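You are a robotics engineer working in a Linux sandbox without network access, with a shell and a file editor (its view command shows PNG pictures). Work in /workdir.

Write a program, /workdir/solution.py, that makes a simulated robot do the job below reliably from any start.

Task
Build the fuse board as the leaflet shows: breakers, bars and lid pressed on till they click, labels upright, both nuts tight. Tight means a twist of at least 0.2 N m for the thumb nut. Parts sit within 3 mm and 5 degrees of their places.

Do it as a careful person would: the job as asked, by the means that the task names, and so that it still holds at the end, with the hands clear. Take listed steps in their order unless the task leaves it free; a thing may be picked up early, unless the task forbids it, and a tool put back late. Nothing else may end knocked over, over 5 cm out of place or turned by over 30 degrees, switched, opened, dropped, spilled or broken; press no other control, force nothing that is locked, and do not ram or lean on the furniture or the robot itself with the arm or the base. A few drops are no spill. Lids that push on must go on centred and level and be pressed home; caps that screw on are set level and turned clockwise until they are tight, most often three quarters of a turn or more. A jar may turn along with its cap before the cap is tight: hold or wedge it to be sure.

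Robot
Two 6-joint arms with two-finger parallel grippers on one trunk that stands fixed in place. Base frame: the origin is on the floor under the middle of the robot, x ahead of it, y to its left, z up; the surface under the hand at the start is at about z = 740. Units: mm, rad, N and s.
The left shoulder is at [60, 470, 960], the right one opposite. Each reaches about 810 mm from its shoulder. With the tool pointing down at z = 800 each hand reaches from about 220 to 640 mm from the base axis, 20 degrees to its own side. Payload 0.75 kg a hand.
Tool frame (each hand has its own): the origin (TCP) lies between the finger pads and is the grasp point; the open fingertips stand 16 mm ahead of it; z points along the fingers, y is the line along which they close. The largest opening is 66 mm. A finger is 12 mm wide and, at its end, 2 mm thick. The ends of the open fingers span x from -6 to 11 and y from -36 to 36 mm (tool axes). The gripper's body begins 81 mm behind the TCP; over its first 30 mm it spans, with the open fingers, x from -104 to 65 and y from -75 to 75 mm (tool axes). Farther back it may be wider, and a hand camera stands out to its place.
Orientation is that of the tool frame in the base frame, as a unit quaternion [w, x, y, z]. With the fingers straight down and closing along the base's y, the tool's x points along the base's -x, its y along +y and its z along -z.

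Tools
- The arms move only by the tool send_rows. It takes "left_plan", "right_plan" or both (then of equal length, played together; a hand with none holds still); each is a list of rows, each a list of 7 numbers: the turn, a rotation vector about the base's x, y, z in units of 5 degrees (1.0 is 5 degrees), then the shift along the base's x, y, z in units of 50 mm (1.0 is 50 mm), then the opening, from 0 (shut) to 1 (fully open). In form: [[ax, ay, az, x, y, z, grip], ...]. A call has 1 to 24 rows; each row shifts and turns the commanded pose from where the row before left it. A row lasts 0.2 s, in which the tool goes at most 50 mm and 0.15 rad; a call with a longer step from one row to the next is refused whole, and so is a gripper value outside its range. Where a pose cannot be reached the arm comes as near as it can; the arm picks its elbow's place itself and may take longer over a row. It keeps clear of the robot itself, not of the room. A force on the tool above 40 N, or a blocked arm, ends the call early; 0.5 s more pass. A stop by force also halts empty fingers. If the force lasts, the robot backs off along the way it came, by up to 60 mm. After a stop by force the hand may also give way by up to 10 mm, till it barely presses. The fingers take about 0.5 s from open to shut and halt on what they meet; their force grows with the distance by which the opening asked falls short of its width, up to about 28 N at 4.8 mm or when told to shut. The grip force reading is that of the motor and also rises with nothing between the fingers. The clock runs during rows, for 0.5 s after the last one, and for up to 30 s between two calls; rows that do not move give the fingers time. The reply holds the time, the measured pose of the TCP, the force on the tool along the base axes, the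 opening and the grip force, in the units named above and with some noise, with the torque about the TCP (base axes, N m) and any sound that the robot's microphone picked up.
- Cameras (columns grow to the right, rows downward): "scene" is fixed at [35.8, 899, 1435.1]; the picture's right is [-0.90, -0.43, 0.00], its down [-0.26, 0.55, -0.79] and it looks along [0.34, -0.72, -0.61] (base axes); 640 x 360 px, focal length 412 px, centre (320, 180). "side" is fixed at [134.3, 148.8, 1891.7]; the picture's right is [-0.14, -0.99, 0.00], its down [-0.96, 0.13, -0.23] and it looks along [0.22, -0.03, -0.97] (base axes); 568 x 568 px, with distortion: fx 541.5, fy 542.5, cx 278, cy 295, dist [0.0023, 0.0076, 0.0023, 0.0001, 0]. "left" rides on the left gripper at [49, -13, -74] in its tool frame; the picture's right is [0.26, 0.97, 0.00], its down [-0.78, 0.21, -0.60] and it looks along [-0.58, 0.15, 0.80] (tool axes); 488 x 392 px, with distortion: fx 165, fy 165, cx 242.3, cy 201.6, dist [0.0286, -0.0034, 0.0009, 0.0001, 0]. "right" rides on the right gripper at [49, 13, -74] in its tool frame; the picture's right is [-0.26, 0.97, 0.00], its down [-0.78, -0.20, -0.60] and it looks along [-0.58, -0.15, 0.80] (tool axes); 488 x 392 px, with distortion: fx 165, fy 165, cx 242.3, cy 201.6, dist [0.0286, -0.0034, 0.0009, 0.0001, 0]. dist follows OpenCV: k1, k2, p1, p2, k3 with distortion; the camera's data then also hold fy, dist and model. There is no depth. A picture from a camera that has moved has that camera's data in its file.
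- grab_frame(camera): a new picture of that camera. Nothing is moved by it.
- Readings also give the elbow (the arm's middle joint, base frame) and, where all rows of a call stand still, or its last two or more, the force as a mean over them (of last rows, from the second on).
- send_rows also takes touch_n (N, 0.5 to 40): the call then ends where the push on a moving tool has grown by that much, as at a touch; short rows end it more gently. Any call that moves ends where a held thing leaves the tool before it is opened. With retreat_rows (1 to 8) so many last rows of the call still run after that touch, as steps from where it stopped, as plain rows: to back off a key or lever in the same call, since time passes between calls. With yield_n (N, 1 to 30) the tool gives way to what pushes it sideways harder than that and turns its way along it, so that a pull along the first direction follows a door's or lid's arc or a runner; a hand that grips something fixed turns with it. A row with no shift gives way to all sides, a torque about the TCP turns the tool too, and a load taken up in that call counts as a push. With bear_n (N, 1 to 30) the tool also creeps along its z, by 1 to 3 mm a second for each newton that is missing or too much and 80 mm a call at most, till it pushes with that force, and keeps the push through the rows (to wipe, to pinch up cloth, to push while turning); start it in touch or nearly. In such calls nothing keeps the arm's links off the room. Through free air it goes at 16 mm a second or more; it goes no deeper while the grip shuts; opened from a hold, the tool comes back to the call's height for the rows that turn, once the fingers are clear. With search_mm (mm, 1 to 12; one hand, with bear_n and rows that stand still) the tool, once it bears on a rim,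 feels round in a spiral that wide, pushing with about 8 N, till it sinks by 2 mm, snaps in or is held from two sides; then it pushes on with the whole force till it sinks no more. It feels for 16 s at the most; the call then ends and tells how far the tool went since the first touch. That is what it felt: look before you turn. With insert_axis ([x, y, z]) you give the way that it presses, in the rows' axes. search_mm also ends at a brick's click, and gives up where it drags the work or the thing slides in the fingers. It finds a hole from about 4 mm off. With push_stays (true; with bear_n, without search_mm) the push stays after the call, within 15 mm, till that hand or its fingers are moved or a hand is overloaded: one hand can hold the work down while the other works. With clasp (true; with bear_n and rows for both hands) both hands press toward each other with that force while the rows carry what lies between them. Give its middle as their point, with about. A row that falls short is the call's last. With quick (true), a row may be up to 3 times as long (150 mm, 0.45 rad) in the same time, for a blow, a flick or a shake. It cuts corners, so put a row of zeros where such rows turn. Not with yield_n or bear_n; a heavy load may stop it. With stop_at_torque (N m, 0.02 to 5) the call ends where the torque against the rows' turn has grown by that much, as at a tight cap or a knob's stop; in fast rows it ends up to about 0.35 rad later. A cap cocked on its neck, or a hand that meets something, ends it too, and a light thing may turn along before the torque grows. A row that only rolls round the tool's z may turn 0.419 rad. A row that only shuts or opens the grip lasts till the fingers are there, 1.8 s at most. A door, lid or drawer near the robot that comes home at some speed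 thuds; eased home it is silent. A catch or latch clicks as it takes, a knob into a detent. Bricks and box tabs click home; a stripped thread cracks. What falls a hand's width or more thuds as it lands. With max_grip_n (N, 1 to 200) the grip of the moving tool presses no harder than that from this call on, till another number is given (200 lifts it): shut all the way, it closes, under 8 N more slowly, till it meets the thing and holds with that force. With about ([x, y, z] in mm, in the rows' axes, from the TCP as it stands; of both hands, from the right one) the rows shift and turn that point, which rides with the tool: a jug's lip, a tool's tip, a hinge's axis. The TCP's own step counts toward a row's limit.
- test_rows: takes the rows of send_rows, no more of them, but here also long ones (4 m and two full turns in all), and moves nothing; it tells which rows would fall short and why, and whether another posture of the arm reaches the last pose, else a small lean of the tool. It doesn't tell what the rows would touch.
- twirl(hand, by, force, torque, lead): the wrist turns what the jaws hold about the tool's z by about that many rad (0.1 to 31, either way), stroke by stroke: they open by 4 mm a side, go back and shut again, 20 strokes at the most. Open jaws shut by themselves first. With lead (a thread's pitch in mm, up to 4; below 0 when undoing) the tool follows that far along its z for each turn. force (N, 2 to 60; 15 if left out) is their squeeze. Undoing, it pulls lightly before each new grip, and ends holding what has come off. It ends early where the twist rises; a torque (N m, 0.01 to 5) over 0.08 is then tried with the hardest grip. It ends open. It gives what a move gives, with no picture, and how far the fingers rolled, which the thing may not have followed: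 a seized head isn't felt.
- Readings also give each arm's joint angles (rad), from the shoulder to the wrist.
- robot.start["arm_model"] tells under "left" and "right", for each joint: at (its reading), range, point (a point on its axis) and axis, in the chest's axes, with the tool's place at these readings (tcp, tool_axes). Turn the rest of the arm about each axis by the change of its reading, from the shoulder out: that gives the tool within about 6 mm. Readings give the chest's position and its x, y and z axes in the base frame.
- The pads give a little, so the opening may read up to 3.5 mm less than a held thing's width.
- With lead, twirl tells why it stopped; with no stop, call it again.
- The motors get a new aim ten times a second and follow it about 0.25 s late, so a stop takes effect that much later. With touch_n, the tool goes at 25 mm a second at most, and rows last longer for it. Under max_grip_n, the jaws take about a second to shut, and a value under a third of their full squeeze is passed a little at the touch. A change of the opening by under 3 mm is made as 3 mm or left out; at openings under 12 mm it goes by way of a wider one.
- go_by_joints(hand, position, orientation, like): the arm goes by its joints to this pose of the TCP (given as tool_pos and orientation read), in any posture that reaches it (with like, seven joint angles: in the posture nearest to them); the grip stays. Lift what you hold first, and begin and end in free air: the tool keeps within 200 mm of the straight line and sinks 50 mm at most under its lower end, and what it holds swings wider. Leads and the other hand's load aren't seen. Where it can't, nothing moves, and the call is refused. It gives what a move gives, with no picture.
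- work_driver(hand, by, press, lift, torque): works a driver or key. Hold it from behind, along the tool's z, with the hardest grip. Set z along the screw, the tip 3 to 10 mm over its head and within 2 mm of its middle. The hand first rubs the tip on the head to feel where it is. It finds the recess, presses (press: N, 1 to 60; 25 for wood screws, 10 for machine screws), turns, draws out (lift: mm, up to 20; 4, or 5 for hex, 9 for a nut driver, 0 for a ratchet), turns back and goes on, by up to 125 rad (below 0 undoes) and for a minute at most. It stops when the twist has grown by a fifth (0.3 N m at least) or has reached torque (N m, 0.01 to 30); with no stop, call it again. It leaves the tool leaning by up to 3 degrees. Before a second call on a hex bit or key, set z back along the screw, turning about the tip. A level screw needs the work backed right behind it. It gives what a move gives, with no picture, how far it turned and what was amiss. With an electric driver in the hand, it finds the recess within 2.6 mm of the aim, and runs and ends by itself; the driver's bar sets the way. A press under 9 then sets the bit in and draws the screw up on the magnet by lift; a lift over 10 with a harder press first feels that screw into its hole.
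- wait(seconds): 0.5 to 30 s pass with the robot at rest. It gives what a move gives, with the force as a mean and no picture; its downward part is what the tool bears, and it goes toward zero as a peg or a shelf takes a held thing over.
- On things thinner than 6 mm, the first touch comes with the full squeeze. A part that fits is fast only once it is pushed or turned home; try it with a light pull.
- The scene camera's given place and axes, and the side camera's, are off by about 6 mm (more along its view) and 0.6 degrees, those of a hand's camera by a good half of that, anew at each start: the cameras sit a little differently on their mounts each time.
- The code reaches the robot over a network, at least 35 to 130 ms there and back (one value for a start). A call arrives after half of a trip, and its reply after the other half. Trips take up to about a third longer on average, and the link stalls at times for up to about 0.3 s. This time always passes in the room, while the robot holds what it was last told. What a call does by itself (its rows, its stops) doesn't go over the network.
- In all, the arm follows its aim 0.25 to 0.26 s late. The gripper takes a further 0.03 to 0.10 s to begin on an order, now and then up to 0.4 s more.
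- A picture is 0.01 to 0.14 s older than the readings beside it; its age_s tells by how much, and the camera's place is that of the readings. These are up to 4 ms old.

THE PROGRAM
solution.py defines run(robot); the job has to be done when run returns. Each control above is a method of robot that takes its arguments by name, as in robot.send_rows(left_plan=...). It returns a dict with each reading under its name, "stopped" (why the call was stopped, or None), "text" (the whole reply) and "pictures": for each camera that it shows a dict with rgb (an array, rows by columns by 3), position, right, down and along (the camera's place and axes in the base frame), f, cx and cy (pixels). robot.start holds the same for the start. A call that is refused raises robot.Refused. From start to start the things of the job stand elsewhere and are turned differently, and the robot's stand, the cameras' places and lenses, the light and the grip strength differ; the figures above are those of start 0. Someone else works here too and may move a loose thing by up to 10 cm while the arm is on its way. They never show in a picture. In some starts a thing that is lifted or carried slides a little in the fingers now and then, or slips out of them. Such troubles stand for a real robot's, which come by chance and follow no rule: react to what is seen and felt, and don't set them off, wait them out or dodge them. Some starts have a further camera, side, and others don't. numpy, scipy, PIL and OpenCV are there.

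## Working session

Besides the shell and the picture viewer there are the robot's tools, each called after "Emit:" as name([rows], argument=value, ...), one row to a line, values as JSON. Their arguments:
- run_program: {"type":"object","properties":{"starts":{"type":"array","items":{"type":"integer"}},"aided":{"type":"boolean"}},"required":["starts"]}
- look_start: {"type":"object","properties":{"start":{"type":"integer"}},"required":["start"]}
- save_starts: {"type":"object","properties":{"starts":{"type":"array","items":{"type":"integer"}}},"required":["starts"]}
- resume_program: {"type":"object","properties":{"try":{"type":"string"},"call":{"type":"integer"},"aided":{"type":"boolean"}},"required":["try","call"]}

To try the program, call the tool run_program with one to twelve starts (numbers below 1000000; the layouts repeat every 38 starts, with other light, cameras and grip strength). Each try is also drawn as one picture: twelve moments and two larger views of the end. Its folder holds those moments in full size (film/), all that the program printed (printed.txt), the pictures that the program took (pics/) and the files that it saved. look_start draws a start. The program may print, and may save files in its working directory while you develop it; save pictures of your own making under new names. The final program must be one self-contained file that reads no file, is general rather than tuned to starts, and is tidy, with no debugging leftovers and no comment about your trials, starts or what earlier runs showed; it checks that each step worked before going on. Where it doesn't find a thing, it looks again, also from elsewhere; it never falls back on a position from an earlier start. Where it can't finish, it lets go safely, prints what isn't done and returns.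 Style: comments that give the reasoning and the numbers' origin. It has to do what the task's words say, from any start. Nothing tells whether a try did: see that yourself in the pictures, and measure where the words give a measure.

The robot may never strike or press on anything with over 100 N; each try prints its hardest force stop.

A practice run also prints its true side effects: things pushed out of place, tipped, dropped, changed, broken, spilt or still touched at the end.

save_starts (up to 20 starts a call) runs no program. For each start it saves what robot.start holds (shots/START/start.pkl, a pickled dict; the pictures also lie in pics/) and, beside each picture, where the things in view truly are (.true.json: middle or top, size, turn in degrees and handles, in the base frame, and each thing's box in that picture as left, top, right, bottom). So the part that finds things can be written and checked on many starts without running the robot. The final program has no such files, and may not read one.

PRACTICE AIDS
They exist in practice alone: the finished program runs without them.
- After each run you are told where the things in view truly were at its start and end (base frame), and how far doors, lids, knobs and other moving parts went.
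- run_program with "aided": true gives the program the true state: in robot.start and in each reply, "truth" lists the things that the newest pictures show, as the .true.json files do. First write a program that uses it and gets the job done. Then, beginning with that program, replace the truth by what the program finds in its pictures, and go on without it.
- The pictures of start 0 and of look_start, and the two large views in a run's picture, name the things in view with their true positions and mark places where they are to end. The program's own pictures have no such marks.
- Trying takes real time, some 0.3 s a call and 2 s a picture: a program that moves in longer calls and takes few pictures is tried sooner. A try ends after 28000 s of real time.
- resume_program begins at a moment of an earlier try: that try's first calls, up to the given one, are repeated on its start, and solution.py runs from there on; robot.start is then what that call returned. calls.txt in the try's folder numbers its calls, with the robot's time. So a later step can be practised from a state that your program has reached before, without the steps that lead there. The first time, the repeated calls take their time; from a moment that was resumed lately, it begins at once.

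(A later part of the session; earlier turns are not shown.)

```bash
cd /workdir; sed -n '/== nut/,$p' runs/015_start46/out.txt | grep -v "line err\|hold \[" | cut -c1-175 | head -230
```

```text
 122 == nut t 206 wall 371 wait 324 pics 37
 122  pick nut left cost 9 at [-215.3  -69.7    8.3] tilt 0 w 25 pad [ 0.   0.  10.5] lean 15 > 15 to [ -3.9 122.2  69.4] True
 124    look l fixed 0.51 hand [-0.4 -0.9  0.1] nut 71/83 moved [-0.4  0.1  0. ][0.1 0.  0.7] 
 128     holds 24.8 33.2
 130    look l fixed 0.54 hand [-0.1 -0.9 -0.1] nut 56/76 moved [-0.1 -0.9  0.1][ 1.3 -0.2 -0.1]  part [ 0.1 -0.3 34.9][ 1.3 -0.6  0. ]
 132    look l fixed 0.52 hand [ 0.4 -0.2 -0.1] nut 60/77 moved [ 0.5 -0.2 -0.1][ 0.8 -0.4 -0.1]  part [-0.2  0.7 17.2][ 2.3 -0.4 -0.2]
 135     press 5 F [14.8, -8.2, 12.8] z 88.2  part [ 1.1 -0.8  7.3][-0.7 -0.1  0.1]
 138   inserted False
 139    look l fixed 0.58 hand [-0.1  0.4  0. ] nut 91/102 moved [-0.1 -0.3  1.7][2.6 2.  0.3] 
 139   lies_in True [ 0.8 -1.   9.1][1.9 2.  0.5]
 139   screw
 141    look l fixed 0.61 hand [0.5 0.4 0. ] nut 86/96 moved [ 0.8 -0.2  0.2][ 0.3  0.1 -0.1] 
 143     twist 0.00 F [ 9.5 -7.1  9.8] 275 deg lean 0 err [-0.8 -0.5 -1.8] Mz 0.06 24.8
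 146     twist 0.76 F [-1.3  1.4  4.1] 275 deg lean 0 err [-0.   0.3 -1.4] Mz 0.05 24.8
 149     twist 1.53 F [-0.2  0.8  4.6] 275 deg lean 0 err [-0.2 -0.2 -1.2] Mz 0.04 24.7
 153    look l fixed 0.53 hand [-0.2 -0.4  1.3] nut 80/94 moved [0.5 0.7 1.6][ 0.2  0.  -0. ] 
 155     twist 2.29 F [-16.1  10.8  -8.9] 275 deg lean 0 err [-1.1 -1.3  1.2] Mz 0.04 24.3
 157     twist 3.06 F [-5.6  3.7 -7.6] 275 deg lean 0 err [-2.4 -1.4 -4.5] Mz 0.06 24.3
 159     twist 3.82 F [-18.9  11.8  -0.3] 275 deg lean 1 err [ 0.6 -1.3  5.4] Mz 0.07 24.3
 163    look l fixed 0.55 hand [-0.   0.5  0. ] nut 80/92 moved [0.2 0.1 0.7][ 0.2 -0.  -0. ] 
 165     twist 4.58 F [ 15.6 -11.1  -3.9] 275 deg lean 0 err [-0.1 -0.4 -1.1] Mz 0.04 24.3
 167     twist 5.35 F [-21.4  14.8   2.7] 25 deg lean 0 err [-0.1 -1.4  4.4] Mz 0.04 24.3
 168     twist 5.42 F [ 13.4 -11.1  -0.5] 25 deg lean 0 err [-0.4 -1.   4.2] Mz 0.04 24.3
 169     twist 5.49 F [-10.4   7.    5.5] 25 deg lean 0 err [-0.6 -0.5  4.1] Mz 0.02 24.3
 170     twist 5.56 F [-22.5  15.4   6.2] 25 deg lean 0 err [-0.6 -0.1  4. ] Mz 0.04 24.3
 171     twist 5.62 F [-19.7  13.5  -0.4] 25 deg lean 0 err [-0.6 -0.2  4. ] Mz 0.04 24.3
 172     twist 5.69 F [ 15.2 -10.2   0.8] 25 deg lean 0 err [-0.3 -0.2  3.8] Mz -0.01 24.3
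 173     twist 5.76 F [-16.7  10.9   7.9] 25 deg lean 0 err [ 0.4 -0.   3.9] Mz 0.03 24.3
 174     twist 5.83 F [ 20.2 -15.3   1.5] 25 deg lean 0 err [0.7 0.2 3.8] Mz 0.01 24.1
 175     twist 5.90 F [-14.8  12.5   2.9] 25 deg lean 0 err [ 1.2 -0.2  3.8] Mz 0.05 24.1
 176     twist 5.97 F [-2.8  4.6  1.4] 25 deg lean 1 err [ 1.3 -0.4  3.7] Mz 0.12 24.1
 177     twist 6.04 F [11.7 -8.9  8.3] 25 deg lean 0 err [ 1.7 -0.8  3.3] Mz 0.33 24.3
 179     twist 6.11 F [ 11.8 -11.    0.9] 25 deg lean 1 err [-1.1 -3.2  2.2] Mz 0.11 24.1
 180     twist 6.18 F [-4.8 -1.   4.3] 25 deg lean 1 err [-5.1 -7.8  2.2] Mz 0.06 20.5
 182 !! nut: the fingers missed the nut
 182   recover
 182   screw
 184    look l fixed 0.53 hand [-0.3 -0.1 -0.1] nut 75/92 moved [0.5 0.3 0.4][ 0.2 -0.  -0.1] 
 186     twist 6.18 F [-16.9  10.7   2.7] 25 deg lean 1 err [-1.3 -4.3  1. ] Mz 0.22 23.9
 187     twist 6.25 F [-14.5   3.9   7. ] 25 deg lean 1 err [-7.5 -8.4  0.9] Mz -0.14 19.1
 189 !! nut: the fingers missed the nut
 189   recover
 189   screw
 191    look l fixed 0.57 hand [-0.2  0.1  0.1] nut 76/92 moved [0.1 0.2 0.3][ 0.1 -0.  -0. ] 
 193     twist 6.25 F [-2.8 -2.5 -5.6] 25 deg lean 1 err [-1.5 -6.2  6.6] Mz 0.22 23.9
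 194     twist 6.32 F [ 16.3 -18.8   2.8] 25 deg lean 1 err [-6.9 -9.5  6.6] Mz 0.18 21.1
 196 !! nut: the fingers missed the nut
 196   recover
 196   screw
 198     register 4 True 0.54 [ 0.7 -2.3 -0. ][-0.  -0.  -0.1] [ 0.4  0.7 -0. ][-0.   0.  -0.6]
 198     register 3 False 0.57 [ 0.1 -0.  -0. ][-0. -0. -0.] [3.4 2.8 0.4][ 2.  -0.2  0.5]
 198    look l fixed 0.58 hand [ 0.4  0.3 -0.5] nut 22/103 moved [ 1.7 -0.2  5.8][ 2.2 -0.3  0.4] 
 200     twist 6.32 F [ 0.6 -0.2 11.4] 25 deg lean 2 err [ 2.2 -2.6 12.4] Mz 0.04 0.0
 201 !! nut: the left arm can not reach there
 201   recover
 201   screw
 203     register 4 True 0.62 [4.6 3.9 0. ][ 0.  -0.  -0.4] [-2.6 -0.2  0.7][-0.3  0.1 -0.7]
 203    look l fixed 0.63 hand [ 2.9 -0.3 -1.7] nut 82/96 moved [-1.2 -2.   1.1][-0.5  0.3 -0.7] 
 205     twist 6.32 F [ 17.7 -16.5  -4.3] 25 deg lean 16 err [ 0.2  0.8 -2.7] Mz 0.30 24.8
 206     twist 6.39 F [ 17.2 -14.4  -3.3] 25 deg lean 15 err [-0.2  1.1 -2.6] Mz 0.34 24.8
 208 == nut t 389 wall 717 wait 662 pics 48
 208  pick nut right cost 9 at [-173.6 -329.6    8.5] tilt 0 w 25 pad [ 0.   0.  10.5] lean 8 > 9 to [  -2.3 -122.9   68.4] True
 211    look r fixed 0.56 hand [-0.3  1.9  1.3] nut 74/84 moved [ 0.2 -0.2  0. ][-0.  -0.2  0.8] 
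 214     holds 24.8 33.1
 216    look r fixed 0.47 hand [-0.5 -0.2 -1.3] nut 55/77 moved [-0.5 -0.8 -1.3][-1.3  0.6 -0.1]  part [-1.2 -0.2 31.1][-1.4  0.7 -0.1]
 218     register 5 True 0.61 [-3.3 -0.8 -0. ][-0. -0.  0.] [-0.4 -0.6  0. ][0.  0.1 0.3]
 218    look r fixed 0.59 hand [-1.6 -0.2 -2.7] nut 66/81 moved [-1.7 -0.8 -3.2][-1.9  0.5  0.2]  part [-4.8 -0.7 16.1][-3.1  0.9 -0.5]
 222    look r fixed 0.49 hand [1.3 0.8 2.5] nut 44/76 moved [1.4 1.  3.4][-0.8  0.3 -0.2]  part [-0.2  0.3 21.4][ 0.1 -0.7  0. ]
 226    look r fixed 0.54 hand [ 0.3 -0.   0.2] nut 47/75 moved [0.5 0.2 1.2][-1.   0.6  0.1]  part [-1.5 -0.3 19.9][-1.2  1.  -0.1]
 231    look r fixed 0.48 hand [ 0.  -0.1  0. ] nut 50/74 moved [0.2 0.3 1.3][-2.1  0.9 -0.2]  part [-0.3 -3.1 21.1][-1.9  0.3 -0.1]
 236    look r fixed 0.46 hand [ 0.1 -0.1  0. ] nut 49/71 moved [0.3 0.  0.5][-1.1  0.4 -0.4]  part [ 0.9  0.2 20.4][-1.3 -1.5 -1.1]
 240    look r fixed 0.46 hand [0.1 0.1 0.2] nut 50/70 moved [0.1 0.2 1.1][-1.5  0.3 -0.1]  part [-4.1 -2.  20.2][-0.1 -0.9 -0.4]
 245    look r fixed 0.48 hand [-0.1 -0.   0.4] nut 51/69 moved [-0.1  0.1  0.8][-0.6  0.1 -0. ]  part [-3.1 -1.7 20.9][-0.7  0.3 -0.2]
 250    look r fixed 0.46 hand [ 0.  -0.  -0.2] nut 53/70 moved [0.1 0.1 0.1][-0.2 -0.   0. ]  part [ 0.1 -0.1 20.8][-0.3 -0.2 -0.2]
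 255    look r fixed 0.47 hand [0.2 0.6 0.3] nut 55/71 moved [0.2 0.4 0.2][ 0.7 -0.8  0.1]  part [-3.9  1.5 16.3][ 1.7 -2.3  0.5]
 260    look r fixed 0.46 hand [ 0.1  0.2 -0.2] nut 56/70 moved [-0.1 -0.2 -1.8][-0.4 -0.1 -0.5]  part [-3.   0.6 16.7][0.2 0.4 1. ]
 264     press 5 F [12.6, 8.1, 12.5] z 86.3  part [-1.1  3.6  8.7][1.4 0.5 1.7]
 266    look r fixed 0.49 hand [ 0.  -0.2  0. ] nut 49/70 moved [-0.  -0.6  1.4][-0.9  0.4 -0.4]  part [-2.2 -1.3 18.9][-1.4  0.6  0.2]
 270    look r fixed 0.51 hand [0.  0.1 0. ] nut 50/71 moved [0.1 0.2 1. ][-0.3  0.3 -0.2]  part [-0.4 -3.3 19.8][-0.7  0.  -0.3]
 275    look r fixed 0.51 hand [-0.1 -0.2  0. ] nut 49/72 moved [-0.  -0.3  0.8][-0.   0.1 -0.1]  part [-1.  -0.9 19.5][-0.4  0.2 -0.2]
 280    look r fixed 0.52 hand [0.1 0.  0.3] nut 55/73 moved [-0.1 -0.1  0.5][-2.7  1.1 -0.1]  part [-1.8 -3.7 21.2][-2.9  1.2  0.1]
 283 !! nut: the nut does not go into its seat
 283   recover
 286   put
 289     register 5 True 0.66 [ 1.  -1.3  0.1][ 0.   0.  -0.2] [-0.1 -0.   0. ][-0.1 -0.   1.1]
 289    look r fixed 0.66 hand [ 1.  -0.3  1.9] nut 60/71 moved [0.7 0.2 2.5][ 2.6  0.3 -0.6] 
 293  pick nut right cost 9 at [-210.6 -106.7    8.2] tilt 0 w 25 pad [ 0.   0.  10.5] lean 7 > 9 to [   2.8 -122.8   68.9] True
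 295     register 5 True 0.66 [-1.1 -4.   0.1][-0.   0.   0.6] [-1.4 -0.1  0. ][-0.1 -0.  -0.1]
 295    look r fixed 0.66 hand [-1.2 -0.4 -1.5] nut 73/87 moved [-0.6  2.1  0.2][-0.  -0.3 -2.3] 
 298     holds 24.8 32.8
 300    look r fixed 0.60 hand [-1.3 -0.9 -1. ] nut 57/78 moved [-1.2 -1.3 -0.5][-3.   0.  -0.3]  part [-1.7 -2.6 30.6][-3.3  0.4 -0.2]
 302    look r fixed 0.55 hand [-0.  -0.1 -0.4] nut 63/79 moved [-0.  -0.2 -0.5][-0.9  0.  -0.1]  part [-0.6 -0.1 17.1][-1.   0.2 -0.1]
 305     press 5 F [-8.8, -5.6, 9.2] z 88.0  part [-0.5  0.8  6.7][-0.8  0.3 -0. ]
 308   inserted False
 309    look r fixed 0.57 hand [-0.3  0.2  0.1] nut 84/92 moved [-0.5  0.3  1.4][-3.  2. -1.] 
 309   lies_in True [-1.2  1.   8.4][-3.7  2.4 -1. ]
 309   screw
 311    look r fixed 0.50 hand [ 0.1 -1.7 -0.1] nut 80/102 moved [-0.7  0.7  1.4][-0.3 -0.3  0.1] 
 313     twist 0.00 F [-9.3 -5.1 -1.9] 200 deg lean 1 err [-1.   0.4 -0.8] Mz 0.04 24.3
 316     twist 0.56 F [-13.1  -8.1  -6.3] 200 deg lean 1 err [-2.   2.8  3.3] Mz 0.07 24.5
 319     twist 1.11 F [10.8  7.5 -6.1] 200 deg lean 1 err [-1.6  1.2 -4.1] Mz 0.03 24.8
 322     twist 1.67 F [1.5 0.5 1.6] 200 deg lean 1 err [-0.   0.4  3.2] Mz 0.07 24.1
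 326    look r fixed 0.51 hand [-1.2 -0.1  0.4] nut 88/102 moved [-0.3  0.4  0.7][-0.1 -0.1 -0.1] 
 328     twist 2.22 F [14.6 10.2 10.5] 200 deg lean 1 err [-0.3  2.3 -0.4] Mz 0.07 24.5
 330     twist 2.78 F [-2.8 -2.3  0.5] 200 deg lean 1 err [-0.4  1.2 -0.4] Mz 0.03 24.8
 332     twist 3.33 F [-12.2  -8.8   0.3] 200 deg lean 1 err [ 0.3  2.  -0.1] Mz 0.04 24.1
 334     twist 3.89 F [15.6 11.4  8.8] 200 deg lean 1 err [0.1 0.9 0. ] Mz 0.08 24.5
 338    look r fixed 0.52 hand [-0.8 -0.1 -0.6] nut 84/101 moved [0.1 0.3 0.2][ 0. -0. -0.] 
 340     twist 4.44 F [11.4  8.9 -5. ] 200 deg lean 1 err [-1.4 -0.2 -1.4] Mz 0.05 24.8
 342     twist 5.00 F [ 3.9  3.4 -3.6] 200 deg lean 1 err [-0.6  1.2  4.5] Mz 0.04 24.7
 344     twist 5.56 F [ 9.8  7.4 -4.1] 25 deg lean 1 err [-0.4 -0.9 -4.4] Mz 0.05 24.3
 345     twist 5.62 F [18.9 12.3 -4.4] 25 deg lean 1 err [-1.1 -0.3 -2.6] Mz 0.06 24.3
 346     twist 5.69 F [11.   8.5 -6.1] 25 deg lean 1 err [-1.3 -0.5 -4.3] Mz 0.09 24.3
 347     twist 5.76 F [19.9 14.4 -3.8] 25 deg lean 1 err [-1.4  0.2 -4.3] Mz 0.08 24.3
 348     twist 5.83 F [21.  16.  -3.8] 25 deg lean 1 err [-1.4  0.3 -3.5] Mz 0.05 24.3
 349     twist 5.90 F [-6.4 -2.7 -8.1] 25 deg lean 1 err [-1.5  1.6  0. ] Mz 0.12 24.3
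 350     twist 5.97 F [19.8 14.6 -4.7] 25 deg lean 1 err [-2.   2.2 -2.8] Mz 0.23 24.5
 351     twist 6.04 F [ 2.8  5.4 -5.2] 25 deg lean 2 err [-1.9  7.3 -0.1] Mz 0.22 23.0
 353     twist 6.11 F [10.5  5.9 15.3] 25 deg lean 1 err [-0.5 -0.3  3. ] Mz 0.42 24.5
 354     twist 6.18 F [ 7.6  4.  14.8] 25 deg lean 1 err [-1.1 -2.1  2.6] Mz 0.20 23.6
 355     twist 6.25 F [-29.4 -20.9   6.8] 25 deg lean 1 err [-3.2 -0.5  2.2] Mz -0.06 16.6
 357 !! nut: the fingers missed the nut
 357   recover
 357   screw
 359     register 5 True 0.58 [-8.3 -8.1  0. ][-0.   0.  -0.1] [-1.5 -0.4 -0.1][-0.  -0.   0.6]
 359    look r fixed 0.59 hand [-8.3 -4.6  0.6] nut 73/86 moved [0.3 0.5 0.6][ 0.1 -0.1  0.3] 
 361     twist 6.25 F [11.   7.5  6. ] 30 deg lean 1 err [-0.1  2.1 -1.6] Mz 0.23 24.8
 362     twist 6.33 F [ 1.   0.8 -8. ] 30 deg lean 1 err [ 0.   0.3 -0.6] Mz 0.22 24.8
 363     twist 6.42 F [-2.5 -2.5  0.7] 30 deg lean 1 err [ 1.6 -0.5 -1.3] Mz 0.26 24.8
 364     twist 6.50 F [-6.9 -6.3 -8.1] 25 deg lean 1 err [-0.8 -1.  -0.6] Mz 0.32 24.8
 365 !! nut: the right arm can not reach there
 365   recover
 365   screw
 365 == slide cover [39.9 -7.   0. ] t 668 [('main', array([ 145.4, -333.9,   13.5]))]
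 365   slid, left [39.9 -7.   0. ] yaw 2.0 housing [-0.8  1.7  2.5][1.2 0.3 0.4] table [52.8 53.1 -0.3][ 0.  -0.  -2.1]
 365 !! mat: no hand can drag the cover
 365   recover
 365 == slide cover [39.9 -7.   0. ] t 668 [('main', array([ 145.4, -333.9,   13.5]))]
 365   slid, left [39.9 -7.   0. ] yaw 2.0 housing [-0.8  1.7  2.5][1.2 0.3 0.4] table [52.8 53.1 -0.3][ 0.  -0.  -2.1]
 365 !! mat: no hand can drag the cover
 365   recover
 365 == slide cover [39.9 -7.   0. ] t 668 [('main', array([ 145.4, -333.9,   13.5]))]
 365   slid, left [39.9 -7.   0. ] yaw 2.0 housing [-0.8  1.7  2.5][1.2 0.3 0.4] table [52.8 53.1 -0.3][ 0.  -0.  -2.1]
 365 !! mat: no hand can drag the cover
 365   recover
 365 == slide cover [39.9 -7.   0. ] t 668 [('main', array([ 145.4, -333.9,   13.5]))]
 365   slid, left [39.9 -7.   0. ] yaw 2.0 housing [-0.8  1.7  2.5][1.2 0.3 0.4] table [52.8 53.1 -0.3][ 0.  -0.  -2.1]
 365 !! mat: no hand can drag the cover
 365   recover
 365 == slide cover [39.9 -7.   0. ] t 668 [('main', array([ 145.4, -333.9,   13.5]))]
 365   slid, left [39.9 -7.   0. ] yaw 2.0 housing [-0.8  1.7  2.5][1.2 0.3 0.4] table [52.8 53.1 -0.3][ 0.  -0.  -2.1]
 365 !! mat: no hand can drag the cover
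 365   recover
 365 == slide cover [39.9 -7.   0. ] t 668 [('main', array([ 145.4, -333.9,   13.5]))]
 365   slid, left [39.9 -7.   0. ] yaw 2.0 housing [-0.8  1.7  2.5][1.2 0.3 0.4] table [52.8 53.1 -0.3][ 0.  -0.  -2.1]
 365 !! mat: no hand can drag the cover
 365   recover
 365 == slide cover [39.9 -7.   0. ] t 668 [('main', array([ 145.4, -333.9,   13.5]))]
 365   slid, left [39.9 -7.   0. ] yaw 2.0 housing [-0.8  1.7  2.5][1.2 0.3 0.4] table [52.8 53.1 -0.3][ 0.  -0.  -2.1]
 365 !! mat: no hand can drag the cover
 365   recover
 365 == slide cover [39.9 -7.   0. ] t 668 [('main', array([ 145.4, -333.9,   13.5]))]
 365   slid, left [39.9 -7.   0. ] yaw 2.0 housing [-0.8  1.7  2.5][1.2 0.3 0.4] table [52.8 53.1 -0.3][ 0.  -0.  -2.1]
 365 !! mat: no hand can drag the cover
 365   recover
 365 == slide cover [39.9 -7.   0. ] t 668 [('main', array([ 145.4, -333.9,   13.5]))]
 365   slid, left [39.9 -7.   0. ] yaw 2.0 housing [-0.8  1.7  2.5][1.2 0.3 0.4] table [52.8 53.1 -0.3][ 0.  -0.  -2.1]
 365 !! mat: no hand can drag the cover
 365   recover
 365 == slide cover [39.9 -7.   0. ] t 668 [('main', array([ 145.4, -333.9,   13.5]))]
 365   slid, left [39.9 -7.   0. ] yaw 2.0 housing [-0.8  1.7  2.5][1.2 0.3 0.4] table [52.8 53.1 -0.3][ 0.  -0.  -2.1]
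 365 !! mat: no hand can drag the cover
 365   recover
 365 == slide cover [39.9 -7.   0. ] t 668 [('main', array([ 145.4, -333.9,   13.5]))]
 365   slid, left [39.9 -7.   0. ] yaw 2.0 housing [-0.8  1.7  2.5][1.2 0.3 0.4] table [52.8 53.1 -0.3][ 0.  -0.  -2.1]
 365 !! mat: no hand can drag the cover
 365   recover
 365 == slide cover [39.9 -7.   0. ] t 668 [('main', array([ 145.4, -333.9,   13.5]))]
 365   slid, left [39.9 -7.   0. ] yaw 2.0 housing [-0.8  1.7  2.5][1.2 0.3 0.4] table [52.8 53.1 -0.3][ 0.  -0.  -2.1]
 365 !! mat: no hand can drag the cover
 365   recover
 365 == slide cover [39.9 -7.   0. ] t 668 [('main', array([ 145.4, -333.9,   13.5]))]
 365   slid, left [39.9 -7.   0. ] yaw 2.0 housing [-0.8  1.7  2.5][1.2 0.3 0.4] table [52.8 53.1 -0.3][ 0.  -0.  -2.1]
 365 !! mat: no hand can drag the cover
 365   recover
 365 == slide cover [39.9 -7.   0. ] t 668 [('main', array([ 145.4, -333.9,   13.5]))]
 365   slid, left [39.9 -7.   0. ] yaw 2.0 housing [-0.8  1.7  2.5][1.2 0.3 0.4] table [52.8 53.1 -0.3][ 0.  -0.  -2.1]
 365 !! mat: no hand can drag the cover
 365   recover
 365 == slide cover [39.9 -7.   0. ] t 668 [('main', array([ 145.4, -333.9,   13.5]))]
 365   slid, left [39.9 -7.   0. ] yaw 2.0 housing [-0.8  1.7  2.5][1.2 0.3 0.4] table [52.8 53.1 -0.3][ 0.  -0.  -2.1]
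 365 !! mat: no hand can drag the cover
 365   recover
 365 == slide cover [39.9 -7.   0. ] t 668 [('main', array([ 145.4, -333.9,   13.5]))]
 365   slid, left [39.9 -7.   0. ] yaw 2.0 housing [-0.8  1.7  2.5][1.2 0.3 0.4] table [52.8 53.1 -0.3][ 0.  -0.  -2.1]
 365 !! mat: no hand can drag the cover
 365   recover
 366 !! The fuse board is built.
 366 !! end t 671 wall 1363 wait 1297 pics 73
```

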